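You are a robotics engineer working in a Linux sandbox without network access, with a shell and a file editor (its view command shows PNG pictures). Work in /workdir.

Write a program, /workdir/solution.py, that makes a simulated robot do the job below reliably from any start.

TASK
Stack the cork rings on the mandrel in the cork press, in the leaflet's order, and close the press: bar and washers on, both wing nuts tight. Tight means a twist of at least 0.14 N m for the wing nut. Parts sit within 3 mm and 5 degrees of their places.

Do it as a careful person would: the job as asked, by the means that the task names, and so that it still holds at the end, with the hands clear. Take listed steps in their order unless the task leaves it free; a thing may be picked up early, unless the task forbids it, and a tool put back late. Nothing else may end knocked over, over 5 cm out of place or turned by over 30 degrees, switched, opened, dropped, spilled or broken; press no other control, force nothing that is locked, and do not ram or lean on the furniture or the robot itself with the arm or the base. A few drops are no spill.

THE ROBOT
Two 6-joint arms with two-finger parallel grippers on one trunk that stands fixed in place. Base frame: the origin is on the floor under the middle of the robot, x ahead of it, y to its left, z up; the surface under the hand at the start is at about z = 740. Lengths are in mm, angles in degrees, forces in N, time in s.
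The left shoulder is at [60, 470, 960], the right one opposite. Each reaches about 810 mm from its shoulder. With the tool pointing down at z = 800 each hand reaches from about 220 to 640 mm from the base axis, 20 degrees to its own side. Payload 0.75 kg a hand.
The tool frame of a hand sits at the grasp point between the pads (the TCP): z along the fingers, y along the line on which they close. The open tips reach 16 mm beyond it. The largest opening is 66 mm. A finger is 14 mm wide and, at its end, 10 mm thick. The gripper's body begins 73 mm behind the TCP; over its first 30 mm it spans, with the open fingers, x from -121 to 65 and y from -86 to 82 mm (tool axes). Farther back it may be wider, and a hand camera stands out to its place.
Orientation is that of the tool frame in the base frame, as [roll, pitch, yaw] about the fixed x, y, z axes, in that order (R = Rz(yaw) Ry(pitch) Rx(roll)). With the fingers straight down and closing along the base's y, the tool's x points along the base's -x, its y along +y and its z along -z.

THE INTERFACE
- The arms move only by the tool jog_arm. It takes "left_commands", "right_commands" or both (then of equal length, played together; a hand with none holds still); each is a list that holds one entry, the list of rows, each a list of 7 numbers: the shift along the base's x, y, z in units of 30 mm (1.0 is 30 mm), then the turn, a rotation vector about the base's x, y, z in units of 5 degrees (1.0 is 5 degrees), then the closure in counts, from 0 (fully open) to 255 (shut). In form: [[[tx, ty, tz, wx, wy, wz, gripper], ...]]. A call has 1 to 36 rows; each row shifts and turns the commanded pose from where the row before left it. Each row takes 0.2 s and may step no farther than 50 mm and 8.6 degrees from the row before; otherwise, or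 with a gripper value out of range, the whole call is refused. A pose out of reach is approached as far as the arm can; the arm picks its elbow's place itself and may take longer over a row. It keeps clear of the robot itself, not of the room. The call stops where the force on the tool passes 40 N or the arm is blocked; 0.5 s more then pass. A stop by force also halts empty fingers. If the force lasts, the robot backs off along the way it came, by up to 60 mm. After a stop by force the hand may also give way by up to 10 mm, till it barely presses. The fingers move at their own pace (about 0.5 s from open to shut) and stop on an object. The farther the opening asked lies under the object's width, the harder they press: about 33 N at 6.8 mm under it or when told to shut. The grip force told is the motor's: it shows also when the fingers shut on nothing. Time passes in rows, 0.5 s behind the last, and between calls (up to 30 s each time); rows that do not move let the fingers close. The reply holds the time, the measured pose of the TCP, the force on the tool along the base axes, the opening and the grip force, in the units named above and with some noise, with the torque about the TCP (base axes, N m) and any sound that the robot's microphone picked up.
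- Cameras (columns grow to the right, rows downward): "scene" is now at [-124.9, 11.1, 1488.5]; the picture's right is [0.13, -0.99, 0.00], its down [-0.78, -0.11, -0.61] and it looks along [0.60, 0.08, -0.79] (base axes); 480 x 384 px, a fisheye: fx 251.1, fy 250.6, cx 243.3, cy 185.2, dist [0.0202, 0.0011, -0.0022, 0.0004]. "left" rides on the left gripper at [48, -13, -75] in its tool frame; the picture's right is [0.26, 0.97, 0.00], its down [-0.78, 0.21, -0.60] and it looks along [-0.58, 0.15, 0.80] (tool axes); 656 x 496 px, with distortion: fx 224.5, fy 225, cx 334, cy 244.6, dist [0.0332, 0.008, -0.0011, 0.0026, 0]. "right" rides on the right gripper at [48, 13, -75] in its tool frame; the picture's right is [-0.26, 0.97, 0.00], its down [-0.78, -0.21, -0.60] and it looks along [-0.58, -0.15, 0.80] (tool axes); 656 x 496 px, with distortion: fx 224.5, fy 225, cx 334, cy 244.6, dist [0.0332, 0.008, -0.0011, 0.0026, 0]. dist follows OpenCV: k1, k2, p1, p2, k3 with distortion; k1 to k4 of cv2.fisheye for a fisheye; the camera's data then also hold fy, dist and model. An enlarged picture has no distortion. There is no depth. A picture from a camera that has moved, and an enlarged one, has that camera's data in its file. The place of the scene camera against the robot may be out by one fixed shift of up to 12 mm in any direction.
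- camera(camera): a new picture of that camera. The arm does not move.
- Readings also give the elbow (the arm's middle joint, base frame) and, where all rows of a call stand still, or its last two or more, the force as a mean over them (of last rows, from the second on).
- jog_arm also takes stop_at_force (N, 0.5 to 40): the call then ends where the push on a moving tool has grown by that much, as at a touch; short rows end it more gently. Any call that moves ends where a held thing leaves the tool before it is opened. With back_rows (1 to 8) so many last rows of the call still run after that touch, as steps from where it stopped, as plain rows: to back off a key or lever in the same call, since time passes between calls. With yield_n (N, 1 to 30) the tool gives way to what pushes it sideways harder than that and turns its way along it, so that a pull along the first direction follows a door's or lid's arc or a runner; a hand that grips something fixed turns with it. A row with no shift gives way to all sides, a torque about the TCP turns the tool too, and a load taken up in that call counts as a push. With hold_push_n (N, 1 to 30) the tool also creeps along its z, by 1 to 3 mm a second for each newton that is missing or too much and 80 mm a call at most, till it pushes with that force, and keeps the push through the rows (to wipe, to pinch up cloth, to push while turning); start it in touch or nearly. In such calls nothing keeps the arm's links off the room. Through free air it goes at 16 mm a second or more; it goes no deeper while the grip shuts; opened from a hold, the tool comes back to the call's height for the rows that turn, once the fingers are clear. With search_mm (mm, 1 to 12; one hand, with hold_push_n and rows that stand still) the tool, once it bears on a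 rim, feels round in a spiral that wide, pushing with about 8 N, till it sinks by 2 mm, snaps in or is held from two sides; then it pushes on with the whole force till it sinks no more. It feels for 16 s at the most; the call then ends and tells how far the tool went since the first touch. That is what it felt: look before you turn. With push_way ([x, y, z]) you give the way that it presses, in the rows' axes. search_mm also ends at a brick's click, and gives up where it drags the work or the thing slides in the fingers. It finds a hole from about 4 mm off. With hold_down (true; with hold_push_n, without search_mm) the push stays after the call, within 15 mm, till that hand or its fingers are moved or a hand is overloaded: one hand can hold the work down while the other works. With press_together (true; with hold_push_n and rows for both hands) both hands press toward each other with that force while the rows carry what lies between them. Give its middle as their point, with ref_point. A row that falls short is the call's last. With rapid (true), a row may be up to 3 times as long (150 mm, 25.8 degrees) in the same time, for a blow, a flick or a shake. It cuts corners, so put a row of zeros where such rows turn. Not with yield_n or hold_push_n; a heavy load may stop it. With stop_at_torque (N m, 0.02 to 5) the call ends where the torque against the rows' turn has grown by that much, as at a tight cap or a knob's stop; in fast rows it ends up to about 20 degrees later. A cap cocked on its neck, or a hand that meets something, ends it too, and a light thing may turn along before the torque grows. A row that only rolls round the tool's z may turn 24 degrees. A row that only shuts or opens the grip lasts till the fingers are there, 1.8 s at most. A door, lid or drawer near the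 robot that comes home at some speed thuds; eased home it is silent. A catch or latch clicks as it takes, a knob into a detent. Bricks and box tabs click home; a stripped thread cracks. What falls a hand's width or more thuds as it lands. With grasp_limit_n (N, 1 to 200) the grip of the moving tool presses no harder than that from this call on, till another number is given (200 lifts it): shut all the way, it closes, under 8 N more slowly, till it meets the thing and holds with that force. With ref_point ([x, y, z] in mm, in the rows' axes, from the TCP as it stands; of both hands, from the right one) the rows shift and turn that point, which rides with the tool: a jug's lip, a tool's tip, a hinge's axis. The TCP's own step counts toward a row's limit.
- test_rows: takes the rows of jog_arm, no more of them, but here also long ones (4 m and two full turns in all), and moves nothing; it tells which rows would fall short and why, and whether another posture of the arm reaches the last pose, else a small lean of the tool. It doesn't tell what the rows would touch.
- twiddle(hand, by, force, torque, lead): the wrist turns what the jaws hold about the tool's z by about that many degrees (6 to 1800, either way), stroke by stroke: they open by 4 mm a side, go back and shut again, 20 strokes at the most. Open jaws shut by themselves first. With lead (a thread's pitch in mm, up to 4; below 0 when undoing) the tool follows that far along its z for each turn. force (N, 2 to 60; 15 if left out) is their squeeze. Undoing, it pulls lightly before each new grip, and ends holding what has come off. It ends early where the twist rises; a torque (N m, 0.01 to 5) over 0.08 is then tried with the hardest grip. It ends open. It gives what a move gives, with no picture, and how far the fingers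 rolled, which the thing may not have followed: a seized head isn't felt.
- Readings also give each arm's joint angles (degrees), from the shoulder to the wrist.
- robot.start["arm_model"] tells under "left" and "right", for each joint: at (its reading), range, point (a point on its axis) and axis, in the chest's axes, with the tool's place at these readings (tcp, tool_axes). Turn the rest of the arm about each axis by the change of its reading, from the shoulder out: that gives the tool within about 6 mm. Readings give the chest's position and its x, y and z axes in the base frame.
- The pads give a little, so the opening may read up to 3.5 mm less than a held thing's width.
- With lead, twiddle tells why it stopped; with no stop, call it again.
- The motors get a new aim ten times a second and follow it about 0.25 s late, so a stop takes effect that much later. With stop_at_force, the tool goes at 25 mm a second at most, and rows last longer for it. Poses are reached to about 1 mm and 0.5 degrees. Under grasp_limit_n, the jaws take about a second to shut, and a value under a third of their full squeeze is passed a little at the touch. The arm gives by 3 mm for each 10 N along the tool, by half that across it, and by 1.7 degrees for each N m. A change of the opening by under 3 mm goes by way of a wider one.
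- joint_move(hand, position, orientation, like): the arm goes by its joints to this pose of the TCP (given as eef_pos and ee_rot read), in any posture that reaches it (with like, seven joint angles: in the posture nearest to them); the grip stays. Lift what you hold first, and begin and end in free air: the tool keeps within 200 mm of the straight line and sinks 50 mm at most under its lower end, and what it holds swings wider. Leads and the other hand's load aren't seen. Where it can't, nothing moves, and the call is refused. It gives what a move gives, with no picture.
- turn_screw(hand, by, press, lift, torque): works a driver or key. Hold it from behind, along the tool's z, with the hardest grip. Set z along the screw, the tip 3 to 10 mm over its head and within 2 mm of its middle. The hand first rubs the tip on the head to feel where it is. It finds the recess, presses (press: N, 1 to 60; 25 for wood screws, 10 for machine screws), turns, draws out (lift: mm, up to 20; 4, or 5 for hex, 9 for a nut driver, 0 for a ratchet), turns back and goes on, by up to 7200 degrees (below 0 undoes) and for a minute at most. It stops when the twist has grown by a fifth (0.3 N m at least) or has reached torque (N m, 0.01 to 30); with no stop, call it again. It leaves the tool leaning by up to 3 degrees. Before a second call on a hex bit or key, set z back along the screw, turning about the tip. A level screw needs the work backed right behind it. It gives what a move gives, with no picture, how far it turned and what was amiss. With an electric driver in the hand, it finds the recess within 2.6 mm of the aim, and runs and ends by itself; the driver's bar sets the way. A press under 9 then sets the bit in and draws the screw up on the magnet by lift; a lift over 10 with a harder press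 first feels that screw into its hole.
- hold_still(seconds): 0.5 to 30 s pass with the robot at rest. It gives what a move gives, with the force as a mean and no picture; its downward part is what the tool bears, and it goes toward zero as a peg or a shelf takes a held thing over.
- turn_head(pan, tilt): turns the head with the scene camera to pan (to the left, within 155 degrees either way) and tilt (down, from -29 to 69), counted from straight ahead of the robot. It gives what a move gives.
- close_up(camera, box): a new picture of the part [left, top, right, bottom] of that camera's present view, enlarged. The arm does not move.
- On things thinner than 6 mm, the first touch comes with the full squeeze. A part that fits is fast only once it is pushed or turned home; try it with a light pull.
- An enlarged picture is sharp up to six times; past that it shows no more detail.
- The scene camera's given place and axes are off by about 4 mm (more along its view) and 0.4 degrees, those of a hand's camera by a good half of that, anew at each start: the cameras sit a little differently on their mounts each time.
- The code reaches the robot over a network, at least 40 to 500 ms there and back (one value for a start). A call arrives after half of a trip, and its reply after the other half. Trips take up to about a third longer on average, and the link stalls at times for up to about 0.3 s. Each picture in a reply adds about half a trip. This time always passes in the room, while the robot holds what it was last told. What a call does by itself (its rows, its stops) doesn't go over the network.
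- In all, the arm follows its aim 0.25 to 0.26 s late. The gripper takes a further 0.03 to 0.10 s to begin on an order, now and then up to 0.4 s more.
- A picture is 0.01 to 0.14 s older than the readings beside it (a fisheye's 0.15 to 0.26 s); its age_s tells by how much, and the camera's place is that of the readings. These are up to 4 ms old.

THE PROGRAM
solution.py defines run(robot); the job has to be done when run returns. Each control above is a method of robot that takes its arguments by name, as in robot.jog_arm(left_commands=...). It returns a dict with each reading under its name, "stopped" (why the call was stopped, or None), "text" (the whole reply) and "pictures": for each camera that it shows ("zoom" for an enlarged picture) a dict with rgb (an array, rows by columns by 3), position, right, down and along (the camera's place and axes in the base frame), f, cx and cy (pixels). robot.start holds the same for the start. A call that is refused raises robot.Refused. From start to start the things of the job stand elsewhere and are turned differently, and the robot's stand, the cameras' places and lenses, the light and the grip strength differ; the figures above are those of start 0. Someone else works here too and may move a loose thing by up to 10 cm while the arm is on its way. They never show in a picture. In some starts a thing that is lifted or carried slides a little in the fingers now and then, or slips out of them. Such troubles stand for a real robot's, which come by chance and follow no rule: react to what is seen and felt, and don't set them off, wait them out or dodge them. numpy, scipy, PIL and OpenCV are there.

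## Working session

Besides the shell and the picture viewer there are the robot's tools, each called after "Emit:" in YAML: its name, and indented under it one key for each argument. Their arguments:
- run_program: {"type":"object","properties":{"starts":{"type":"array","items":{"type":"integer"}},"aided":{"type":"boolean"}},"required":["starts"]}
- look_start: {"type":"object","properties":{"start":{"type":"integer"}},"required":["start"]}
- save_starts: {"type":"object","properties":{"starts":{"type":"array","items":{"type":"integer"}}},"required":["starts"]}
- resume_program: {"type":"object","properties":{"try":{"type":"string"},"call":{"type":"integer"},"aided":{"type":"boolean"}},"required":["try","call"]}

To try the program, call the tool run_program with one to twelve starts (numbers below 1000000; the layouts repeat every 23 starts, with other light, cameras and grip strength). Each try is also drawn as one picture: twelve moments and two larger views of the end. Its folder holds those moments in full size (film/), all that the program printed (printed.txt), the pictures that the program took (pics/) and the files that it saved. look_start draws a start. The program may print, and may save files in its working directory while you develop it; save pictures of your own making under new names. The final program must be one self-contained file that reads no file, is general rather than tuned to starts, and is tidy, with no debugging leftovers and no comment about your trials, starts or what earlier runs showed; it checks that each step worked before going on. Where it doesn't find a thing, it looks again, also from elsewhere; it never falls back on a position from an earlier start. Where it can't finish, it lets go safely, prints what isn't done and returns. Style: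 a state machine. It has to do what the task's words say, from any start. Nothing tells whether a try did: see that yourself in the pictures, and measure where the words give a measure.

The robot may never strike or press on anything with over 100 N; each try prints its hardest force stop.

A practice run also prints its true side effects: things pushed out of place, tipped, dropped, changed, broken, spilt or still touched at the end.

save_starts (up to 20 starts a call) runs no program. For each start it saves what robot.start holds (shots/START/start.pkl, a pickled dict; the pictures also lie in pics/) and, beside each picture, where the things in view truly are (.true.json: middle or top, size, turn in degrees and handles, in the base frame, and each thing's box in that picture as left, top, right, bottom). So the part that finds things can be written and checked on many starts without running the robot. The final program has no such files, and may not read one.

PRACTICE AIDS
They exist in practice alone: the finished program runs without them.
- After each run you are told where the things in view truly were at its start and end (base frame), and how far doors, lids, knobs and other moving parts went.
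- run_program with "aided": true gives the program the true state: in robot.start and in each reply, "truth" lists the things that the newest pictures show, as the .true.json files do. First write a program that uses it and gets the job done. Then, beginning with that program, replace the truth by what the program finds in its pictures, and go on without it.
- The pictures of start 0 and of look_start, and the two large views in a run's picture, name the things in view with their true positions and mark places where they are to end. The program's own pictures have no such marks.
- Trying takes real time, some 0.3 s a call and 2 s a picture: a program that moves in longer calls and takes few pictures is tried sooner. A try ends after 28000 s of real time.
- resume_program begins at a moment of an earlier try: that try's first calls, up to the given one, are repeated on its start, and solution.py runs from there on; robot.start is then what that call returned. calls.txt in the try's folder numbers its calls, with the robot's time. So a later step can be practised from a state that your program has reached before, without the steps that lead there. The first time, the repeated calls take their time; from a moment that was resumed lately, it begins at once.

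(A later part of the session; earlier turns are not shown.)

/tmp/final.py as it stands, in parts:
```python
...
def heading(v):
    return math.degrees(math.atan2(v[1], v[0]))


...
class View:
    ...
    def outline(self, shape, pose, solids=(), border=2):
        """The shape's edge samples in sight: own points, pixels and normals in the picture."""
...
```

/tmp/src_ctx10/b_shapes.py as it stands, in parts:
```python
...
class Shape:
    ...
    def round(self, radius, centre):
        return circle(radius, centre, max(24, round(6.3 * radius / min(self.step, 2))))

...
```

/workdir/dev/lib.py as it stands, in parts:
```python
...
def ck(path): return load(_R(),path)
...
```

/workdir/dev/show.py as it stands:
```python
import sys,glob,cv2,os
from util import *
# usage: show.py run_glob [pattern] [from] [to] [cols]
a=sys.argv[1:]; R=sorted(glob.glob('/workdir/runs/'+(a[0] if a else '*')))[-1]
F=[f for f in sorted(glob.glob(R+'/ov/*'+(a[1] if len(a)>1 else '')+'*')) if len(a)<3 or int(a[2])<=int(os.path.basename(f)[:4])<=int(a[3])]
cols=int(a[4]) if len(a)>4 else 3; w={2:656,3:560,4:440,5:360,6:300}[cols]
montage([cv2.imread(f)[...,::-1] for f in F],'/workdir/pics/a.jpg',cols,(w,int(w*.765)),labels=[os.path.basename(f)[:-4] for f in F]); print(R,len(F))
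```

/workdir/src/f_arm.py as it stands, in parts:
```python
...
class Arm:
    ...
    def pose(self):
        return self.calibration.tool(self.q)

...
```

View /workdir/runs/038_start96/film.png

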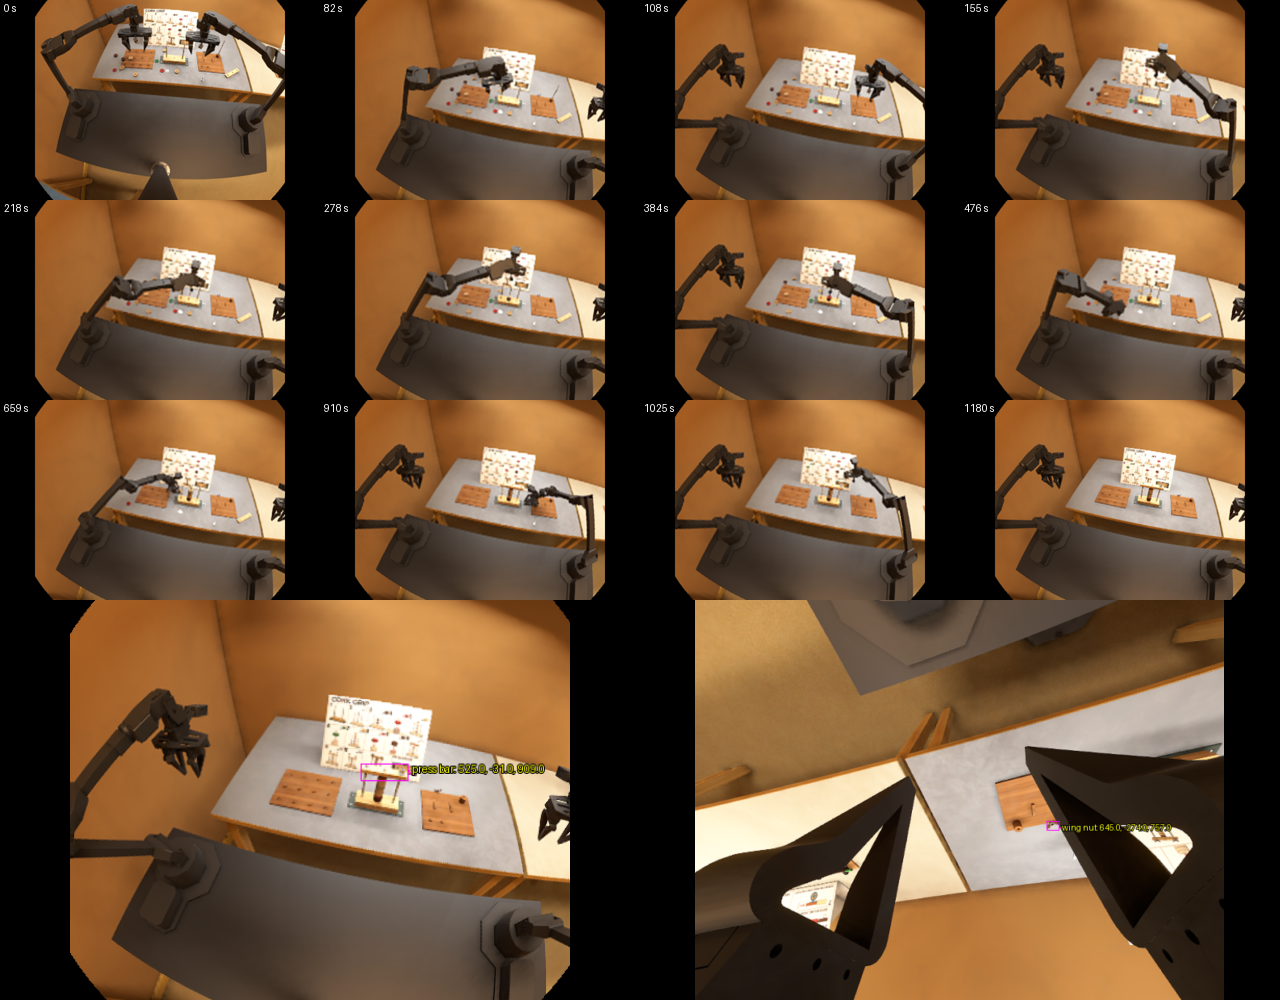

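```bash
cd /workdir/dev; python3 show.py 038_start96 s 565 601 2; grep -E "loose" ../runs/038_start96/log.txt | cut -c1-900; cat ../src/d_survey.py
```

```text
/workdir/runs/038_start96 5
[26 24s] loose [('mandrel', 621.0, -378.0, 836.0, 0, 0.78), ('bar', 472.0, -483.0, 747.0, 1, 0.81), ('burl', 506.0, 357.0, 753.0, 0, 0.78), ('red', 423.0, 54.0, 743.0, 1, 0.77), ('plain', 422.0, -49.0, 746.0, 0, 0.75), ('green', 510.0, 100.0, 743.0, 1, 0.74), ('plain', 370.0, 233.0, 746.0, 0, 0.74), ('burl', 659.0, 355.0, 746.0, 0, 0.74), ('plain', 719.0, 293.0, 746.0, 1, 0.73), ('plain', 423.0, 344.0, 751.0, 21, 0.73), ('red', 405.0, 401.0, 743.0, 1, 0.73), ('burl', 550.0, 437.0, 746.0, 0, 0.73), ('plain', 624.0, 52.0, 746.0, 1, 0.69), ('plain', 516.0, 299.0, 753.0, 1, 0.65), ('nut', 371.0, -227.0, 745.0, 3, 0.83), ('washer', 544.0, -148.0, 741.0, 0, 0.72), ('washer', 426.0, 18.0, 741.0, 0, 0.7), ('nut', 819.0, -89.0, 749.0, 116, 0.58)] missing []
# ---------------------------------------------------------------------------------------------
# Finding the things in a plan of the table, pieced together from the scene camera's close-ups.
# ---------------------------------------------------------------------------------------------

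PLAN_X, PLAN_Y, PLAN_PIXEL = (215, 890), (-735, 825), 0.625
COARSE = 3   # plan pixels to a pixel of the colour maps

# The logarithms of red, green and blue over those of the bare table.
TINT = {"burl": (-0.54, -0.89, -1.12), "red": (0.16, -0.86, -0.94), "plain": (0.28, 0.09, -0.27),
        "green": (-0.92, -0.24, -0.74), "board": (0.09, -0.29, -0.77)}
# The boards' sizes, and the turns in which they look alike in outline.
BOARDS = {"ring board": ((198, 240), (0, 90)), "parts board": ((198, 210), (0, 90, 180, 270))}
BOOST = {"nut": 1.25}   # a nut's many faint edges keep its score low


def lacking(kinds, things):
    return list((Counter(kinds) - Counter(thing.kind for thing in things)).elements())


def make_plan(tiles):
    """One view straight down from the tiles' common eye."""
    eye = tiles[0].eye
    size = [round((high - low) / PLAN_PIXEL) for low, high in (PLAN_X, PLAN_Y)]
    plan = View(None, frame(eye, [[0, -1, 0], [-1, 0, 0], [0, 0, -1]]), [(eye[2] - TABLE) / PLAN_PIXEL] * 2,
                [(PLAN_Y[1] - eye[1]) / PLAN_PIXEL, (PLAN_X[1] - eye[0]) / PLAN_PIXEL])
    plan.rgb = np.zeros((*size, 3), np.uint8)

    def lens(view):
        return np.array([[view.focal[0], 0, view.centre[0]], [0, view.focal[1], view.centre[1]], [0, 0, 1]])

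    for top in range(0, size[0], 200):
        strip = plan.rgb[top:top + 200]
        total = np.zeros((*strip.shape[:2], 4), np.float32)
        for tile in tiles:
            inside = np.pad(np.ones(np.subtract(tile.rgb.shape[:2], 4), np.uint8), 2)
            for solid in tile.blinds:
                cv2.fillConvexPoly(inside, cv2.convexHull(np.int32(tile.project(solid.corners))), 0)
            weight = cv2.distanceTransform(inside, cv2.DIST_L1, 3)[..., None] ** 3
            mapping = lens(plan) @ plan.pose[:3, :3].T @ tile.pose[:3, :3] @ np.linalg.inv(lens(tile))
            mapping[1] -= top * mapping[2]
            total += cv2.warpPerspective(np.dstack([tile.rgb * weight, weight]), mapping, strip.shape[1::-1])
        strip[:] = total[..., :3] / (total[..., 3:] + 1e-6) + 0.5
    return plan


def blur(image, sigma):
    return cv2.GaussianBlur(image.astype(np.float32), (0, 0), sigma)


def peaks(response, count, radius, least):
    """The highest separate peaks of a map, as (column, row)."""
    response, found = response.copy(), []
    while len(found) < count and response.max() > least:
        found.append(cv2.minMaxLoc(response)[3])
        cv2.circle(response, found[-1], int(radius), -9, -1)
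    return found


def attitudes(kind):
    """The ways in which a loose part may lie, in lots from the likeliest to the rarest."""
    def leaning(tilts, ways):
        return [rot(tilt * rot_z(way)[:, 0]) for tilt in tilts for way in ways]

    if kind == "nut":
        upright = [rot_z(yaw) for yaw in range(0, 180, 15)]
        return (upright, [rot_z(yaw) @ rot([tilt, 0, 0]) for tilt in (90, 117) for yaw in range(0, 360, 15)],
                [lean @ turn for lean in leaning([24], range(0, 360, 60)) for turn in upright[::2]])
    if kind == "washer":
        return [np.eye(3)], leaning([15, 28, 40], range(0, 360, 40))
    return ([np.eye(3)], leaning([14, 28], range(0, 360, 45)),
            leaning([45], range(0, 360, 40)) + leaning([90], range(0, 180, 20)))


def best_match(view, kind, guesses, reach, sigma, solids, keep=3):
    """The thing that fits the view best, from the most promising of the guessed poses: (evidence, thing)."""
    shape, found = SHAPES[kind], []
    bottom = max(apply(pose, shape.solids[0].corners)[:, 2].min() for pose in guesses)
    solids = [solid for solid in solids if solid.high[2] > bottom + 3]
    widths = (8, 5, 3, 2, 1.5) if view.scale(guesses[0][:3, 3]) * shape.step > 4 else (4, 3, 2, 1.5)
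    slid = sorted((slide(view, shape, pose, reach, solids) for pose in guesses), key=lambda s: -s[0])
    for _, pose in slid[:keep]:
        fit, pose = fit_pose([view], shape, pose, sigma, widths, solids)
        trust = 0.4 + 1.2 * fit.count / max(len(view.outline(shape, pose, border=-1e4)[0]), 1)
        if kind == "washer":
            trust = min(trust, 0.3 + 2 * abs(unit(pose[:3, 3] - view.eye) @ pose[:3, 2]))
        found.append((fit.evidence, Thing(kind, pose, fit.score * min(1, trust))))
    return max(found, key=lambda f: f[0])


def recognise(view, kind, centre, reach, solids, depth=3):
    """Fit a small part near that centre, trying the rarer attitudes only if it fits badly."""
    evidence, best = -np.inf, None
    for rank, lot in enumerate(attitudes(kind)):
        lean = 8 if rank else 2
        match = best_match(view, kind, [frame(centre + 3 * bool(rank) * UP, axes) for axes in lot], reach,
                           [depth + 1, depth + 1, depth, lean, lean, 8], solids)
        if match[0] > evidence + 0.05 * abs(match[0]):
            evidence, best = match
        if best.score > (0.55 if kind == "nut" else 0.7):
            break
    return upright(best)


def upright(thing):
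    """The same thing with its axis pointing up, if it is alike from both ends."""
    if thing.kind == "nut" or thing.pose[2, 2] >= 0:
        return thing
    return Thing(thing.kind, thing.pose @ frame(axes=rot_y(180)), thing.score)


def rested(thing, eye, solids, farther=12, nearer=30):
    """The thing moved along the line of sight, by so much at most, till it just lies on what is under it."""
    ray = unit(thing.place - eye)
    under = [s for s in solids if s.high[2] < max(TABLE + 25, thing.place[2] + 4)
             and span(s.middle, thing.place) < s.radius + 90]
    for along in np.arange(farther, -nearer, -0.5):
        moved = Thing(thing.kind, shifted(thing.pose, along * ray), thing.score)
        if all(own.low[2] > TABLE and all(own.gap(s) > -0.8 for s in under) for own in moved.solids):
            return moved
    return thing


class Survey:
    """What a plan of the table shows."""

    def __init__(self, plan, outline=None, known=()):
        """With the table's outline and some known things, a plan of a small part of it will do."""
        self.plan, self.doubts, self.least = plan, [], 0.55 * bool(known)
        self.colour = np.log(self.shrunk(plan.rgb) + np.float32(4))
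        self.busy = self.shrunk(np.einsum("ijk,ijk->ij", plan.grain, plan.grain))
        if outline is None:
            self.ground, corners = self.bare_table()
            outline = self.point(corners, TABLE)
        self.outline = outline
        self.table = cv2.fillConvexPoly(np.zeros(self.busy.shape, np.uint8), np.int32(self.cells(outline).round()), 1)
        if known:
            self.table &= cv2.erode(np.uint8(self.shrunk(plan.rgb).any(2)), np.ones((5, 5)))
            bare = self.colour[self.table & ~self.covered(solids_of(known), 3) > 0]
            self.ground = np.median(bare, 0) if len(bare) else np.zeros(3)
        self.bright = (self.colour - self.ground)[..., 1] > 0.13

    @staticmethod
    def shrunk(image):
        return cv2.resize(image, None, fx=1 / COARSE, fy=1 / COARSE, interpolation=cv2.INTER_AREA)

    def point(self, cell, z):
        return self.plan.hit((np.asarray(cell) + 0.5) * COARSE - 0.5, z)

    def cells(self, points):
        return (self.plan.project(points) + 0.5) / COARSE - 0.5

    def bare_table(self):
        """The colour that the bare table would have at each cell, and the cells at its corners."""
        rows, columns = self.colour.shape[:2]
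        v, u = np.float32(np.mgrid[-1:1:rows * 1j, -1:1:columns * 1j])
        terms = np.stack([u ** i * v ** j for i in range(5) for j in range(3) if i + j < 5], -1)
        middle = self.colour[rows // 2:3 * rows // 4, columns // 5:4 * columns // 5].reshape(-1, 3)
        warmth = middle[:, 0] - middle[:, 2]
        self.ground = mean = np.median(middle[warmth < np.quantile(warmth, 0.4)], 0)
        plain = blur(self.busy, 6) < np.quantile(blur(self.busy, 6)[self.colour[..., 1] > mean[1] - 1], 0.6)
        for hue, brightness in ((0.06, 0.15), (0.05, 0.12), (0.05, 0.1), (0.04, 0.1), (0.04, 0.1)):
            bare = plain & (self.likeness((0, 0, 0), hue, brightness) > 0.3)
            known = terms[bare][::5]
            self.ground = mean + terms @ np.linalg.solve(known.T @ known + 5 * np.eye(terms.shape[-1], dtype="f"),
                                                         known.T @ (self.colour[bare][::5] - mean))
        bare = cv2.morphologyEx(np.uint8(self.likeness((0, 0, 0), 0.07, 0.25) > 0.3), cv2.MORPH_OPEN, np.ones((7, 7)))
        return self.ground, self.largest_hull(bare)

    @staticmethod
    def largest_hull(mask):
        contours = cv2.findContours(mask, cv2.RETR_EXTERNAL, cv2.CHAIN_APPROX_SIMPLE)[0]
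        return cv2.convexHull(max(contours, key=cv2.contourArea))[:, 0] if contours else np.zeros((1, 2), np.int32)

    def likeness(self, tint, hue=0.1, brightness=0.25):
        miss = self.colour - np.minimum(self.ground + np.float32(tint), np.log(np.float32(255)))
        level = miss.mean(2)
        return np.exp(-0.5 * (((miss - level[..., None]) ** 2).sum(2) / hue ** 2 + (level / brightness) ** 2))

    def covered(self, solids, grow=1):
        mask = np.zeros(self.table.shape, np.uint8)
        for solid in solids:
            cv2.fillConvexPoly(mask, cv2.convexHull(np.int32(np.round(self.cells(solid.corners)))), 1)
        return cv2.dilate(mask, np.ones((2 * grow + 1,) * 2)) > 0

    def patches(self, mask, size, z, count):
        """The poses of the rectangles of that size which the mask fills best."""
        mask = cv2.resize(mask.astype(np.float32), None, fx=0.5, fy=0.5, interpolation=cv2.INTER_AREA)
        cell = 2 * COARSE * PLAN_PIXEL
        half = int(np.hypot(*size) / 2 / cell) + 6
        grid = -cell * np.moveaxis(np.mgrid[-half:half + 1, -half:half + 1], 0, -1)
        best, turn = np.zeros_like(mask), np.zeros_like(mask)
        for yaw in range(-90, 90, 3):
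            outside = (np.abs(grid @ rot_z(yaw)[:2, :2]) - np.divide(size, 2)).max(-1)
            core, rim = outside < 0, (outside > 3) & (outside < 15)
            kernel = np.float32(core / core.sum() - 0.7 * rim / rim.sum())
            response = cv2.filter2D(mask, -1, kernel, borderType=cv2.BORDER_CONSTANT)
            turn[response > best], best = yaw, np.maximum(best, response)
        return [frame(self.point((2 * u + 0.5, 2 * v + 0.5), z), rot_z(turn[v, u]))
                for u, v in peaks(best, count, 12, 0.1)]

    def farther(self, pose, distance):
        return shifted(pose, distance * unit(pose[:3, 3] - self.plan.eye))

    def fixture(self, kind, mask, size, top, turns):
        guesses = [patch @ frame(-top * UP, rot_z(turn))
                   for patch in self.patches(mask, size, TABLE + top, 2) for turn in turns]
        thing = Thing(kind, np.eye(4), 0.0)
        for keep in (4, 3)[:len(guesses)]:
            thing = best_match(self.plan, kind, guesses, 15, [8, 8, 6, 0.5, 0.5, 3], (), keep)[1]
            guesses = [self.farther(thing.pose, distance) for distance in (-14, -7, 0, 7, 14)]
        return thing

    def board(self, kind, free):
        size, turns = BOARDS[kind]
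        return self.fixture(kind, (self.likeness(TINT["board"], 0.13, 0.25) > 0.25) & free, size, 8, turns)

    def revisit(self, fixture, solids):
        """A known fixture where it now stands: a board may have been moved."""
        if fixture.kind not in BOARDS:
            return fixture
        fit, _ = fit_pose([self.plan], fixture.shape, fixture.pose, [1, 1, 0, 0, 0, 0.3], (3, 2, 1.5), solids)
        if fit.score > 0.45:
            return fixture
        found = self.board(fixture.kind, self.table)
        foot = self.plan.hit(self.plan.project(found.place), TABLE)
        return Thing(found.kind, frame(foot, rot_z(heading(found.pose[:3, 0])))) if found.score > 0.5 else fixture

    def leaflet(self):
        """The leaflet, from the foot of the one large bright sheet."""
        sheet = cv2.morphologyEx(self.bright & self.table, cv2.MORPH_CLOSE, np.ones((3, 3)))
        for contour in cv2.findContours(sheet, cv2.RETR_EXTERNAL, cv2.CHAIN_APPROX_SIMPLE)[0]:
            cv2.drawContours(sheet, [contour], 0, 1, -1)
        sheet = cv2.morphologyEx(sheet, cv2.MORPH_OPEN, np.ones((25, 25)))
        corners = self.point(cv2.approxPolyDP(self.largest_hull(sheet), 4, True)[:, 0], TABLE)
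        sides = [(a, b) for a, b in zip(corners, np.roll(corners, 1, 0)) if abs(a[1] - b[1]) > 200]
        if not sides:
            return []
        a, b = min(sides, key=lambda side: side[0][0] + side[1][0])
        return [Thing("leaflet", frame((a + b) / 2, rot_z(wrap(heading(b - a) - 90, 180))))]

    def fixtures(self):
        """The press, the boards and the leaflet. Their known sizes also set the camera's height and tilt."""
        leaflet = self.leaflet()
        free = self.table & ~self.covered(solids_of(leaflet), 3)
        things = [self.fixture("press", self.bright & free, (64, 160), BLOCK_TOP - 2, (0,)),
                  *(self.board(kind, free) for kind in BOARDS)]
        things = [thing for thing in things if thing.score > 0.3]
        eye = self.plan.eye.copy()

        def camera(x):
            return nudged(self.plan.pose, np.r_[0, 0, x[:3], 0])

        def level(thing, x):
            foot = eye + (thing.place - eye) * (TABLE - eye[2]) / (thing.place[2] - eye[2])
            return frame(foot + [*x[:2], 0], rot_z(heading(thing.pose[:3, 0]) + x[2]))

        def place(x):
            back = self.plan.pose @ inverse(camera(x))
            return [back @ level(thing, x[3 * k + 3:]) for k, thing in enumerate(things)]

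        if things:
            x = snap([(self.plan, thing.shape) for thing in things], place,
                     [10, 0.5, 0.5] + [15, 15, 1] * len(things), (4, 3, 2, 1.5, 1.5)).x
            things = [Thing(thing.kind, level(thing, x[3 * k + 3:]), thing.score) for k, thing in enumerate(things)]
            self.plan.pose = camera(x)
        return things + self.leaflet()

    def floor(self, cell, known):
        """The height of the table, or of a board, at that cell."""
        point = self.point(cell, TABLE + 6)
        return TABLE + 8 * any(thing.kind in BOARDS and thing.solids[0].holds(point) for thing in known)

    def in_front(self, known):
        """The solids that may hide a part or pass for one: all but the boards and their low pegs."""
        return [s for thing in known for s in thing.solids if thing.kind not in BOARDS or s.high[2] > TABLE + 25]

    def bar(self, known):
        tall = self.in_front(known)
        wood = self.bright & self.table & ~self.covered(tall, 2)
        finds = []
        for patch in self.patches(wood, (32, 156), TABLE + 16, 2):
            for lean, tilts in ((1, [(0, 0)]), (6, [(p, r) for p in (-7, 0, 7) for r in (-20, 0, 20, 90)])):
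                guesses = [self.farther(patch @ frame([0, 0, -5], rot([*tilt, yaw])), distance)
                           for tilt in tilts for yaw in (-2, 0, 2) for distance in (-5, 5)]
                evidence, bar = best_match(self.plan, "bar", guesses, 12, [5, 5, 4, lean, lean, 4], tall, 2 + lean)
                finds.append((evidence * (1.05 if lean == 1 else 1), bar))
        if not finds:
            return []
        bar = max(finds, key=lambda f: f[0])[1]
        return [rested(upright(bar), self.plan.eye, solids_of(known))] if bar.score > 0.35 else []

    def rings(self, known, wanted):
        tall = self.in_front(known)
        free = self.table & ~self.covered(tall)
        likeness = {kind: self.likeness(TINT[kind], 0.13 if kind in ("red", "green") else 0.09, 0.3) for kind in RINGS}
        likeness["plain"] *= likeness["plain"] > self.likeness(TINT["board"], 0.09, 0.3)
        found = []
        for kind in (kind for kind in RINGS if wanted.count(kind)):
            blob = blur(likeness[kind] * free, 4) - blur(likeness[kind] * free, 12)
            for cell in peaks(blob, wanted.count(kind) + 4, 9, max(0.03, 0.2 * blob.max())):
                centre = self.point(cell, self.floor(cell, known) + HEIGHT[kind] * 0.8) - 0.3 * HEIGHT[kind] * UP
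                if len(self.choose(found, (), [kind] * wanted.count(kind), 0.6)) == wanted.count(kind):
                    break
                ring = recognise(self.plan, kind, centre, 10, tall)
                face = self.cells(apply(ring.pose, circle(10, HEIGHT[kind] / 2 * UP, 24)[:, 0]))
                share = np.quantile(View.sample(likeness[kind], face), 0.75)
                found.append(Thing(kind, ring.pose, ring.score * min(1, 0.4 + 2 * share)))
        return self.choose(found, known, wanted, 0.38)

    def unexplained(self, known):
        """The strength of the edges on the table that the known things don't account for."""
        explained = np.uint8(self.covered(self.in_front(known), 2) | (cv2.erode(self.table, np.ones((7, 7))) == 0))
        for board in (thing for thing in known if thing.kind in BOARDS):
            for cell in self.cells(apply(board.pose, self.plan.outline(board.shape, board.pose)[0])):
                cv2.circle(explained, tuple(map(int, np.round(cell))), 2, 1, -1)
        return self.busy * (explained == 0)

    def fittings(self, known, wanted):
        """Washers and nuts: sought wherever there are round edges, or any that aren't explained."""
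        x, y = np.meshgrid(*[np.arange(-23, 24) * PLAN_PIXEL] * 2)
        rims = sum(np.exp(-((np.hypot(x, y) - radius) / 0.7) ** 2) for radius in (4.6, 11.8))
        kernels = [np.float32(wave(2 * np.arctan2(y, x)) * rims / rims.sum()) for wave in (np.cos, np.sin)]
        rounds = sum(cv2.filter2D(self.plan.grain[..., k], -1, kernel) for k, kernel in enumerate(kernels))
        rounds = self.shrunk(cv2.dilate(rounds, np.ones((3, 3)))) * self.table
        rounds[self.covered(solids_of(t for t in known if t.kind not in FIXTURES[:3]))] = 0
        found = []
        for cell in peaks(rounds, 6, 9, 0.08) + peaks(blur(self.unexplained(known), 4), 12, 9, 0.012):
            if any(thing.score > 0.6 and span(self.point(cell, thing.place[2]), thing.place) < 18 for thing in found):
                continue
            sure = [thing.kind for thing in self.choose(found, (), wanted, 0.7)]
            for kind in (kind for kind in ("washer", "nut") if sure.count(kind) < wanted.count(kind)):
                centre = self.point(cell, self.floor(cell, known) + HEIGHT[kind] * 0.8) - 0.3 * HEIGHT[kind] * UP
                thing = recognise(self.plan, kind, centre, 12, self.in_front(known))
                found.append(Thing(kind, thing.pose, thing.score * BOOST.get(kind, 1)))
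                if found[-1].score > 0.7:
                    break
        self.doubts += [thing.place for thing in sorted(found, key=lambda t: -t.score) if 0.3 < thing.score <= 0.5]
        return self.choose(found, known, wanted, 0.5)

    def choose(self, found, known, wanted, least):
        """The best of the finds that don't overlap, and of each kind no more than are wanted."""
        chosen, taken = [], [solid for solid in self.in_front(known) if solid.high[2] > TABLE + 5]
        for thing in sorted(found, key=lambda t: -t.score):
            room = sum(t.kind == thing.kind for t in chosen) < wanted.count(thing.kind)
            free = all(own.gap(solid) > -3.5 for solid in taken for own in thing.solids)
            apart = all(span(thing.place, t.place) > 18 for t in chosen)
            if room and free and apart and thing.score > max(least, self.least):
                chosen.append(thing)
        return [rested(thing, self.plan.eye, solids_of(known)) for thing in chosen]

    def mandrel(self, known):
        for board in (thing for thing in known if thing.kind == "parts board"):
            pose = frame(apply(board.pose, STAND + HEIGHT["mandrel"] / 2 * UP))
            sigma = [0.7, 0.7, 0.3, 0.7, 0.7, 0]
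            fit, pose = fit_pose([self.plan], SHAPES["mandrel"], pose, sigma, solids=board.solids)
            if fit.score > 0.25:
                return [Thing("mandrel", pose, fit.score)]
        return []

    def fallen_mandrel(self, known):
        patches = self.patches(self.unexplained(known) > 0.05, (9, 176), TABLE + ROD, 4)
        guesses = [patch @ frame(axes=rot([90, 0, 0]) @ rot_y(yaw)) for patch in patches for yaw in (-1.5, 1.5)]
        if not guesses:
            return []
        rod = best_match(self.plan, "mandrel", guesses, 12, [5, 5, 3, 3, 3, 3], self.in_front(known))[1]
        return [rested(rod, self.plan.eye, solids_of(known))] if rod.score > 0.45 else []

    def strays(self, known, wanted):
        """Small parts that have fallen on the press's block, or on the bar in the press."""
        solids, found = solids_of(known), []
        ledges = [thing.pose @ frame([x, y, BLOCK_TOP]) for thing in known if thing.kind == "press"
                  for x in (-20, 0, 20) for y in range(-70, 71, 20)]
        ledges += [thing.pose @ frame([0, y, HEIGHT["bar"] / 2]) for thing in known
                   if thing.kind == "bar" and thing.place[2] > TABLE + 100 for y in range(-70, 71, 20)]
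        for ledge, kind in product(ledges, sorted(set(wanted) - {"mandrel", "bar"})):
            centre = apply(ledge, HEIGHT[kind] / 2 * UP)
            pixel = self.plan.project(centre)
            if (self.plan.margin(pixel) > 0 and View.sample(self.plan.rgb, pixel).any()
                    and not any(solid.hides(self.plan.eye, centre[None])[0] for solid in solids)):
                thing = recognise(self.plan, kind, centre, 12, solids)
                new = all(np.linalg.norm(np.cross(other.place - self.plan.eye, unit(thing.place - self.plan.eye))) > 10
                          for other in known if other.kind == kind)
                if new and abs(min(solid.low[2] for solid in thing.solids) - ledge[2, 3]) < 7:
                    found.append(Thing(kind, thing.pose, thing.score * BOOST.get(kind, 1)))
        return self.choose(found, known, wanted, 0.6)

    def parts(self, known, wanted, dropped=False):
        """The loose parts of the wanted kinds, one entry of wanted for each; dropped ones may lie on the press."""
        found = self.mandrel(known) if "mandrel" in wanted else []
        found += self.bar(known + found) if "bar" in wanted else []
        found += self.rings(known + found, wanted)
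        if "mandrel" in wanted and all(thing.kind != "mandrel" for thing in found):
            found += self.fallen_mandrel(known + found)
        found += self.fittings(known + found, wanted)
        return found + self.strays(known + found, lacking(wanted, found)) if dropped else found
```

View /workdir/pics/a.jpg

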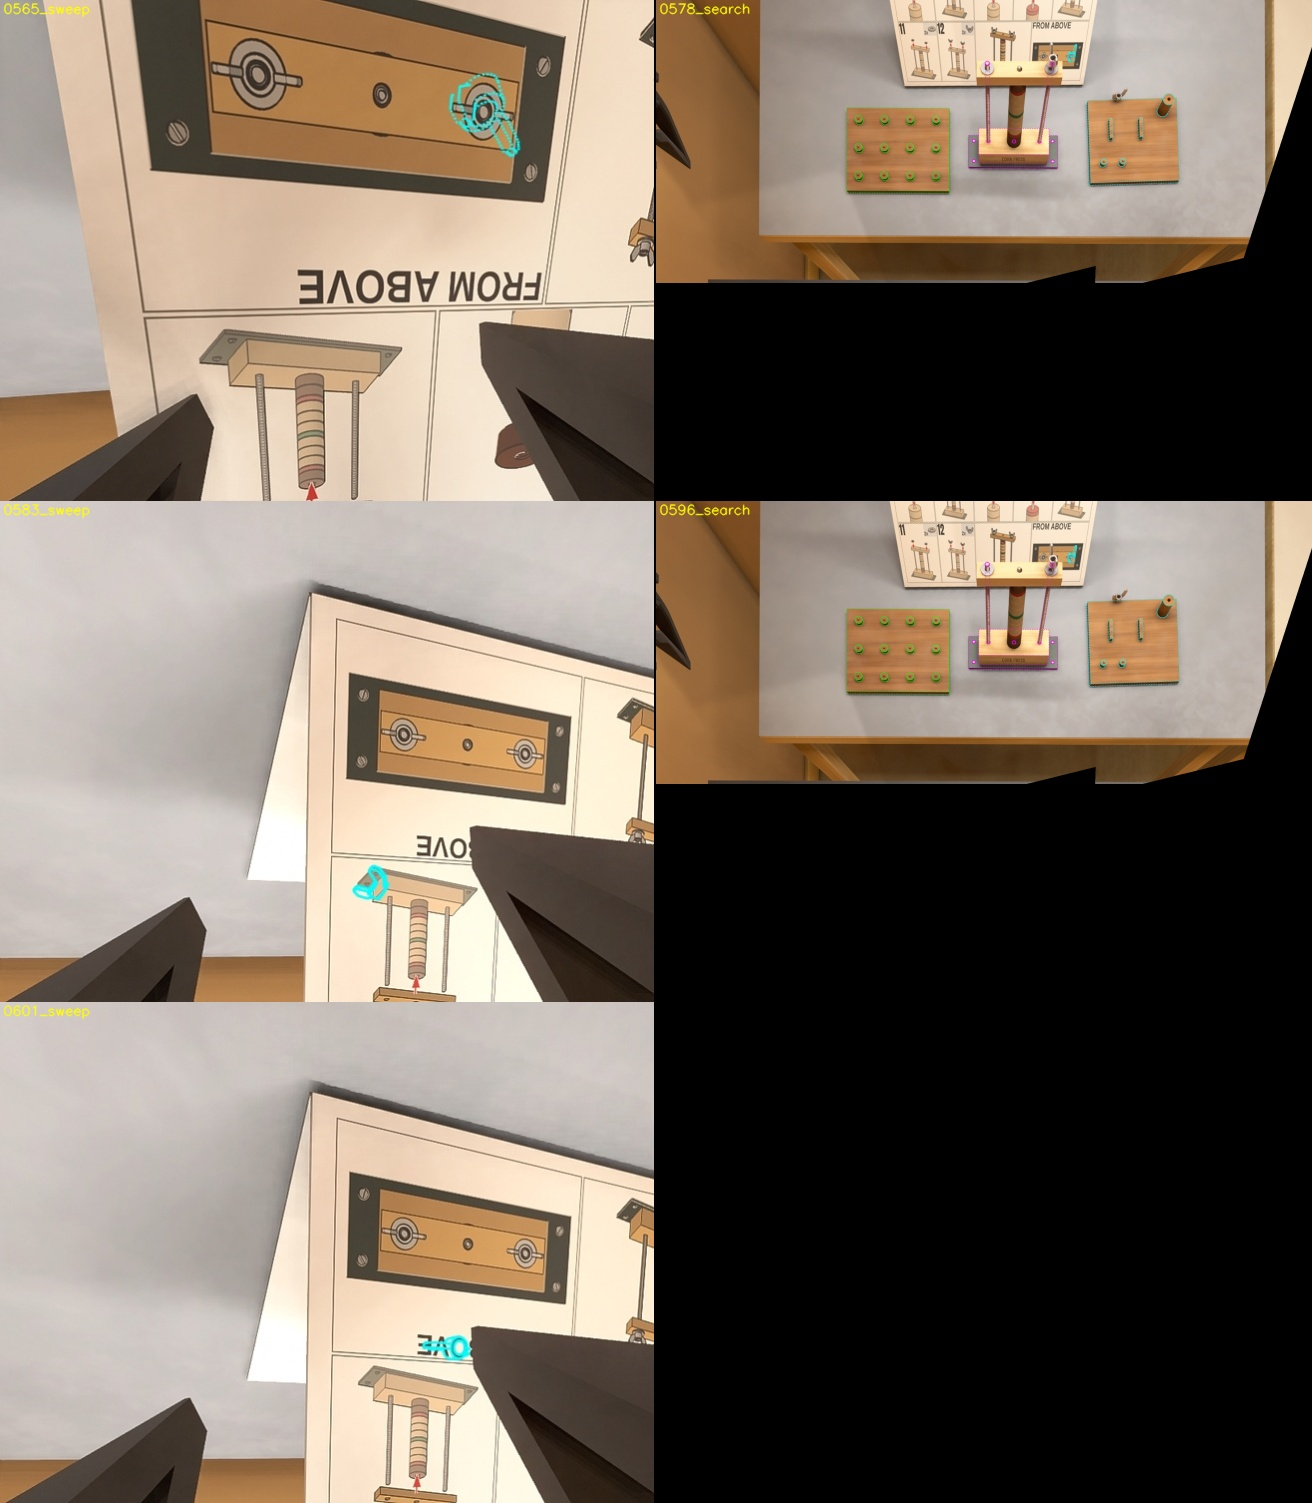

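```bash
cd /workdir/dev; export OMP_NUM_THREADS=1 OPENBLAS_NUM_THREADS=1; python3 - <<'E'
from lib import *
j=ck('038_start96/ck/0614_FINISH*')
for t in j.bench.fixtures: print(t.kind,t.place,heading(t.pose[:3,0]),t.score)
print(j.bench.outline[:,:2].round().tolist())
E
cat ../src/b_shapes.py | sed -n 95,181p
```

```text
press [528.64 -26.84 740.  ] -0.11427439460173756 0.7130525779589463
ring board [529.17 243.58 740.  ] -0.09205123827066297 0.6922395837481544
parts board [ 552.26 -309.69  740.  ] 1.9209822424760288 0.7517454522264161
leaflet [893.2  106.74 740.  ] 0.3162485530625929 1.0
[[889.0, -621.0], [528.0, -623.0], [434.0, -623.0], [387.0, -608.0], [331.0, -589.0], [327.0, -587.0], [327.0, -162.0], [329.0, 239.0], [331.0, 579.0], [537.0, 579.0], [844.0, 577.0], [889.0, 575.0]]
def nut_shape():
    shape = disc_shape(7.49, HEIGHT["nut"], 4.98, 0.49)
    wing = [(7.08, -2.68), (14.95, 1.92), (18.71, 9.55), (16.66, 14.45), (12.5, 14.45), (7.08, 4.72)]
    crest = [(12.57, -1.07), (16.6, -1.07), (16.6, 1.07), (12.57, 1.07)]
    for side in (-1, 1):
        faces = [np.array([(side * r, y, z) for r, z in wing]) for y in (-1.72, 1.72)]
        top = np.array([(side * r, y, 14.67) for r, y in crest])
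        shape.prism(*faces, drawn=False).draw(*(segment(top[k - 1], top[k], 0.9) for k in range(4)))
        shape.draw(*(segment(face[k], face[k + 1], 1.3) for face in faces for k in (0, 1, 2, 4)))
    return shape


def bar_shape():
    shape = Shape(3).box((-15, 15), (-78, 78), (-6.8, 6.8))
    for y in (-STUD_Y, 0, STUD_Y):
        shape.rim(4.65, 6.8, 0, y).rim(4.65, -6.8, 0, y)
    return shape


def press_shape():
    shape = Shape(4).box((-38, 38), (-105, 105), (0.5, 4)).box((-30, 30), (-80, 80), (4, BLOCK_TOP))
    for side in (-1, 1):
        shape.cylinder(3.9, (BLOCK_TOP, STUD_TOP), 0, side * STUD_Y, (0, 0.9))
        shape.rim(3.45, 4.7, 24, side * 93).rim(3.45, 4.7, -24, side * 93)
    return shape.rim(3.8, BLOCK_TOP)


def ring_board_shape():
    shape = Shape(4).box((-97.5, 97.5), (-120, 120), (0, 8))
    for x in (-66, 0, 66):
        for y in (-90, -30, 30, 90):
            shape.cylinder(8.6, (8, 13.3), x, y).box((x - 2, x + 2), (y - 2, y + 2), (13, 17), drawn=False)
    return shape


def parts_board_shape():
    shape = Shape(4).box((-97.5, 97.5), (-105, 105), (0, 8)).cylinder(12.9, (8, 35), *STAND[:2])
    for y in (55, -15.2):
        shape.box((0.8, 46.8), (y - 3.9, y + 3.9), (8, 15.2))
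    for y in (75, 30):
        shape.cylinder(6.6, (8, 15.1), -54.7, y).box((-57, -52.5), (y - 2, y + 2), (15, 19), drawn=False)
    return shape


def leaflet_shape():
    side = [(0, 0), (0, 8), (160, 255), (200, 255), (200, 0)]
    return Shape(10).prism(*(np.array([(x, y, z) for x, z in side], float) for y in (-215, 215)), drawn=False)


SHAPES = {**{kind: disc_shape(15.875, HEIGHT[kind], 4.45, 0.5) for kind in RINGS},
          "washer": disc_shape(11.93, HEIGHT["washer"], 4.69, 0.22), "nut": nut_shape(), "bar": bar_shape(),
          "mandrel": Shape(2.5).cylinder(ROD, (-88, 88), bevels=(1.2, 1.2)),
          "stand": Shape(2).cylinder(ROD, (-61, 88), bevels=(None, 1.2)).cylinder(13.05, (-88, -61)),
          "hole": Shape(0.5).rim(3.8, 0),
          "rod top": Shape(1.5).cylinder(ROD, (-25, 0), bevels=(None, 1.2)),
          "stud top": Shape(1.0).cylinder(3.9, (-8, 0), bevels=(None, 0.9)),
          "press": press_shape(), "ring board": ring_board_shape(),
          "parts board": parts_board_shape(), "leaflet": leaflet_shape()}


@dataclass(frozen=True, eq=False)
class Thing:
    kind: str
    pose: np.ndarray
    score: float = 1.0

    @property
    def shape(self):
        return SHAPES[self.kind]

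    @property
    def place(self):
        return self.pose[:3, 3]

    @property
    def tilt(self):
        return angle_between(self.pose[:3, 2], UP)

    @cached_property
    def solids(self):
        return [solid.at(self.pose) for solid in self.shape.solids]


def solids_of(things, but=None):
    return [solid for thing in things if thing is not but for solid in thing.solids]
```

```bash
cd /workdir/dev; export OMP_NUM_THREADS=1 OPENBLAS_NUM_THREADS=1; ls ../runs | awk -F_ '{print $1}' | uniq -c | tr '\n' ' '; head -30 ../runs/038_start96/calls.txt; cat util.py; ls /tmp/*.pkl 2>/dev/null | head; ls
```

```text
      1 002       1 004      12 005       1 006       3 007       1 008       1 009       3 010       4 011       7 012       1 013       1 014       1 015       1 016       1 017       1 018       1 019       1 020       1 021       1 022       1 023       1 024       1 025       1 026       1 027       4 028       1 029       8 030       5 031       2 032       6 033       1 034       6 035       6 036       5 037       6 038 1 3.4 s jog_arm
2 6.9 s jog_arm
3 8.2 s turn_head
4 8.3 s close_up
5 8.6 s close_up
6 8.8 s close_up
7 9.0 s close_up
8 9.2 s close_up
9 9.4 s close_up
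10 9.7 s close_up
11 9.9 s close_up
12 10.1 s close_up
13 10.3 s close_up
14 21.8 s jog_arm
15 23.2 s jog_arm
16 24.5 s turn_head
17 24.7 s close_up
18 24.9 s close_up
19 25.1 s close_up
20 25.3 s close_up
21 25.6 s close_up
22 25.8 s close_up
23 26.0 s close_up
24 26.2 s close_up
25 26.4 s close_up
26 26.6 s close_up
27 57.6 s joint_move
28 60.8 s jog_arm
29 62.6 s jog_arm
30 64.2 s jog_arm
import numpy as np, cv2, glob, pickle
def montage(ims,path,cols=3,size=None,gamma=1.0,labels=None):
    out=[]
    h=size[1] if size else max(i.shape[0] for i in ims); w=size[0] if size else max(i.shape[1] for i in ims)
    for k,i in enumerate(ims):
        if i.ndim==2: i=np.dstack([i]*3)
        i=np.clip(i,0,255).astype(np.uint8)
        s=min(w/i.shape[1],h/i.shape[0])
        if size: i=cv2.resize(i,(int(i.shape[1]*s),int(i.shape[0]*s)),interpolation=cv2.INTER_AREA if s<1 else cv2.INTER_CUBIC)
        c=np.zeros((h,w,3),np.uint8); c[:i.shape[0],:i.shape[1]]=(255*(i/255.)**gamma)
        if labels: cv2.putText(c,str(labels[k]),(3,13),0,0.45,(255,255,0),1,cv2.LINE_AA)
        out.append(c)
    while len(out)%cols: out.append(np.zeros((h,w,3),np.uint8))
    W=np.vstack([np.hstack(out[i:i+cols]) for i in range(0,len(out),cols)])
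    cv2.imwrite(path,W[...,::-1])
def lastrun(k=-1): return sorted(glob.glob('/workdir/runs/*'))[k]
/tmp/outline0.pkl
/tmp/outline1.pkl
/tmp/outline10.pkl
/tmp/outline11.pkl
/tmp/outline12.pkl
/tmp/outline13.pkl
/tmp/outline14.pkl
/tmp/outline15.pkl
/tmp/outline16.pkl
/tmp/outline17.pkl
a1.py
a2.py
a3.py
a4.py
a5.py
a6.py
a7.py
a8.py
a9.py
b1.py
b2.py
b3.py
b4.py
b5.py
base0.py
c1.py
c2.py
c3.py
d1.py
d2.py
d3.py
e1.py
e2.py
e3.py
ed.py
fin.py
fix.pkl
g1.py
g2.py
g3.py
g4.py
g5.py
g6.py
g7.py
g8.py
g9.py
h1.py
h2.py
h3.py
h4.py
h5.py
h6.py
h7.py
h8.py
hooks.py
i1.py
i2.py
k1.py
k2.py
k3.py
l.sh
lg.sh
lib.py
m1.py
m2.py
m3.py
m4.py
m5.py
mem.sh
mk.sh
pnp.pkl
pnp0.py
pnp1.py
q.sh
s1.py
s2.py
s3.py
s4.py
s5.py
show.py
src_031
t1.py
t2.py
t3.py
t4.py
t5.py
t6.py
util.py
view0.py
w.sh
x1.py
x2.py
x3.py
x4.py
x5.py
x6.py
x7.py
x8.py
z1.py
z2.py
z3.py
z4.py
```

```bash
cd /workdir/dev; export OMP_NUM_THREADS=1 OPENBLAS_NUM_THREADS=1; cat c1.py | head -40; ls ../runs/038_start96/pics | head -30; ls ../runs/011_* ../runs/012_* -d; ls ../runs/012_start*/ | head; ls /tmp/*.pkl | sed 's/[0-9]*\.pkl//' | sort | uniq -c; cat h5.py | head -30
```

```text
from lib import *
from multiprocessing import Pool
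cv2.setNumThreads(1)
WANT=['mandrel','bar']+['burl']*3+['plain']*6+['red']*2+['green']+['washer']*2+['nut']*2
def load(s):
    g=glob.glob(f'/workdir/runs/*_start{s}/survey.pkl')
    if g:
        d=pickle.load(open(sorted(g)[-1],'rb')); return make_plan([View.of(p) for p in d['tiles']]),d['truth']
    d=pickle.load(open(f'/workdir/runs/005_start{s}/out.pkl','rb'))
    return make_plan([View.of(r['pictures']['zoom']) for r in d[2:11]]), d[1]['truth']
def name(k): return {'red':'trim','green':'trim'}.get(k,k)
def one(s):
    t=time.process_time(); plan,truth=load(s); z0=plan.eye[2]; S=Survey(plan); F=S.fixtures(); t1=time.process_time()-t; P=S.parts(F,WANT); t=time.process_time()-t
    E=[]
    for th in P:
        c=[x for x in truth if name(th.kind) in x['name'] and span(x['centre'],th.place)<30]
        if c: x=min(c,key=lambda x:span(x['centre'],th.place)); E.append((th,np.r_[th.place+(5.2*th.pose[:3,2] if th.kind=='nut' else 0)-x['centre'],th.tilt-x['tilt']]))
        else: E.append((th,None))
    G=[(th,e) for th,e in E if e is not None]; m=np.median([e for _,e in G],0); w=np.median([-(e-m)[0]/(th.place[1]-50) for th,e in G if abs(th.place[1]-50)>150])
    for th,e in G: e[0]+=w*(th.place[1]-50); e[1]-=w*(th.place[0]-480)
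    m=np.median([e for _,e in G],0)
    txt=f'{s}: {t1:.0f}/{t:.0f}s dz{plan.eye[2]-z0:.1f} fix {np.round([f.score for f in F],2)} off {m[:3].round(1)} n={len(P)} '+' '.join(f'{k[0]}{min([p.score for p in P if p.kind==k],default=0):.2f}' for k in HEIGHT)
    for th,e in E:
        if e is None:
            if th.kind!='nut' or th.score<.5: txt+=f' | ?{th.kind} {th.place.round()} {th.score:.2f}'
        elif np.abs(e[:3]-m[:3]).max()>3.5 or abs(e[3])>6: txt+=f' | {th.kind} {(e-m).round()} {th.score:.2f}'
    miss=list(WANT); [miss.remove(p.kind) for p in P]
    if miss: txt+=f' MISSING {miss} doubts {np.round(S.doubts[:3]).tolist()} '+str([(x['centre'],x['tilt']) for x in truth if not any(span(x['centre'],p.place)<20 for p in P)])
    im=overlay(plan,[np.concatenate([plan.outline(f.shape,f.pose)[1] for f in F[:3]]),np.concatenate([plan.outline(p.shape,p.pose)[1][::2] for p in P]),np.concatenate([plan.project(f.solids[0].corners) for f in F[3:]]+[np.zeros((1,2))])],(100,100,2500,1133),.7)
    cv2.imwrite(f'../pics/plan{s}.jpg',im[...,::-1]); pickle.dump([(x.kind,x.pose) for x in F+P],open(f'/tmp/world{s}.pkl','wb')); pickle.dump(S.outline,open(f'/tmp/outline{s}.pkl','wb'))
    return txt
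if __name__=='__main__':
    L=[int(a) for a in sys.argv[1:]] or range(12)
    with Pool(2) as p:
        for t in p.imap(one,L): print(t)
000_left.json
000_left.png
000_right.json
000_right.png
000_scene.json
000_scene.png
005_zoom.json
005_zoom.png
006_zoom.json
006_zoom.png
007_zoom.json
007_zoom.png
008_zoom.json
008_zoom.png
009_zoom.json
009_zoom.png
010_zoom.json
010_zoom.png
011_zoom.json
011_zoom.png
012_zoom.json
012_zoom.png
013_zoom.json
013_zoom.png
014_zoom.json
014_zoom.png
019_zoom.json
019_zoom.png
020_zoom.json
020_zoom.png
../runs/011_start12
../runs/011_start13
../runs/011_start14
../runs/011_start15
../runs/012_start16
../runs/012_start17
../runs/012_start18
../runs/012_start19
../runs/012_start20
../runs/012_start21
../runs/012_start22
../runs/012_start16/:
calls.txt
film.png
fingers.pkl
log.txt
printed.txt
solution.py
survey.pkl

../runs/012_start17/:
     23 /tmp/outline
     23 /tmp/world
from lib import *
from multiprocessing import Pool
import lib
LAST={}
lib.log=lambda *a:LAST.update(c=a[2])
class FakeArm(Arm):
    def __init__(s,side):
        s.side=side; s.calibration=Calibration(side,np.eye(4)); s.load=None; s.opening=40; s.q=solve(side,frame([230, 440 * SIDES[side], 1090], pointing(0, 0)))
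def mkb(s):
    W=[Thing(*x) for x in pickle.load(open(f'/tmp/world{s}.pkl','rb'))]
    return Bench(pickle.load(open(f'/tmp/outline{s}.pkl','rb')),[t for t in W if t.kind in FIXTURES],[t for t in W if t.kind not in FIXTURES])
def one(s):
    b=mkb(s); arms=[FakeArm(k) for k in SIDES]; out=f'{s} {b.press.place[:2].round()} '; t=time.process_time(); busy=None; n=0
    while len(b.placed)<18 and n<30:
        n+=1; m=b.next_move(arms,busy); c=LAST['c']
        if m is None:
            parts=[p for p in b.loose if p.kind==b.kind]
            out+=f' {b.kind[:2]}:'+('NOPART' if not parts else 'NOPICK' if b.servings(arms) else 'NOSEAT'); seat=b.seats()[0]; parts and b.forget(parts[0])
        elif isinstance(m,Drag):
            out+=f' {b.kind[:2]}:DRAG{m.arm.side[0]}{m.shift[:2].round()}({c:.1f})'; b.forget(m.part); b.loose.append(rested(Thing(b.kind,frame(m.part.place+m.shift)),m.part.place+m.shift+UP,solids_of(b.fixtures))); continue
        else:
            g,seat=m,m.seat; busy=g.arm; b.forget(g.part)
            if c>3.5 or not seat.depth or b.kind not in RINGS: out+=f' {b.kind[:2]}:{busy.side[0]}{g.hold.tilt:.0f}'+(f'a{g.hold.aside}' if g.hold.aside else '')+('' if g.hold.firm else '*')+(f'({c:.1f})' if c>3 else '')
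            if not seat.depth: out+='>R' if seat.pose[2,2]>.5 else '>L'; b.loose.append(Thing(b.kind,seat.pose)); continue
        b.placed.append(Thing(b.kind,seat.pose))
    return out+f' {time.process_time()-t:.0f}s'
if __name__=='__main__':
    with Pool(2) as p:
        for t in p.imap(one,[int(a) for a in sys.argv[1:]] or range(23)): print(t,flush=True)
```

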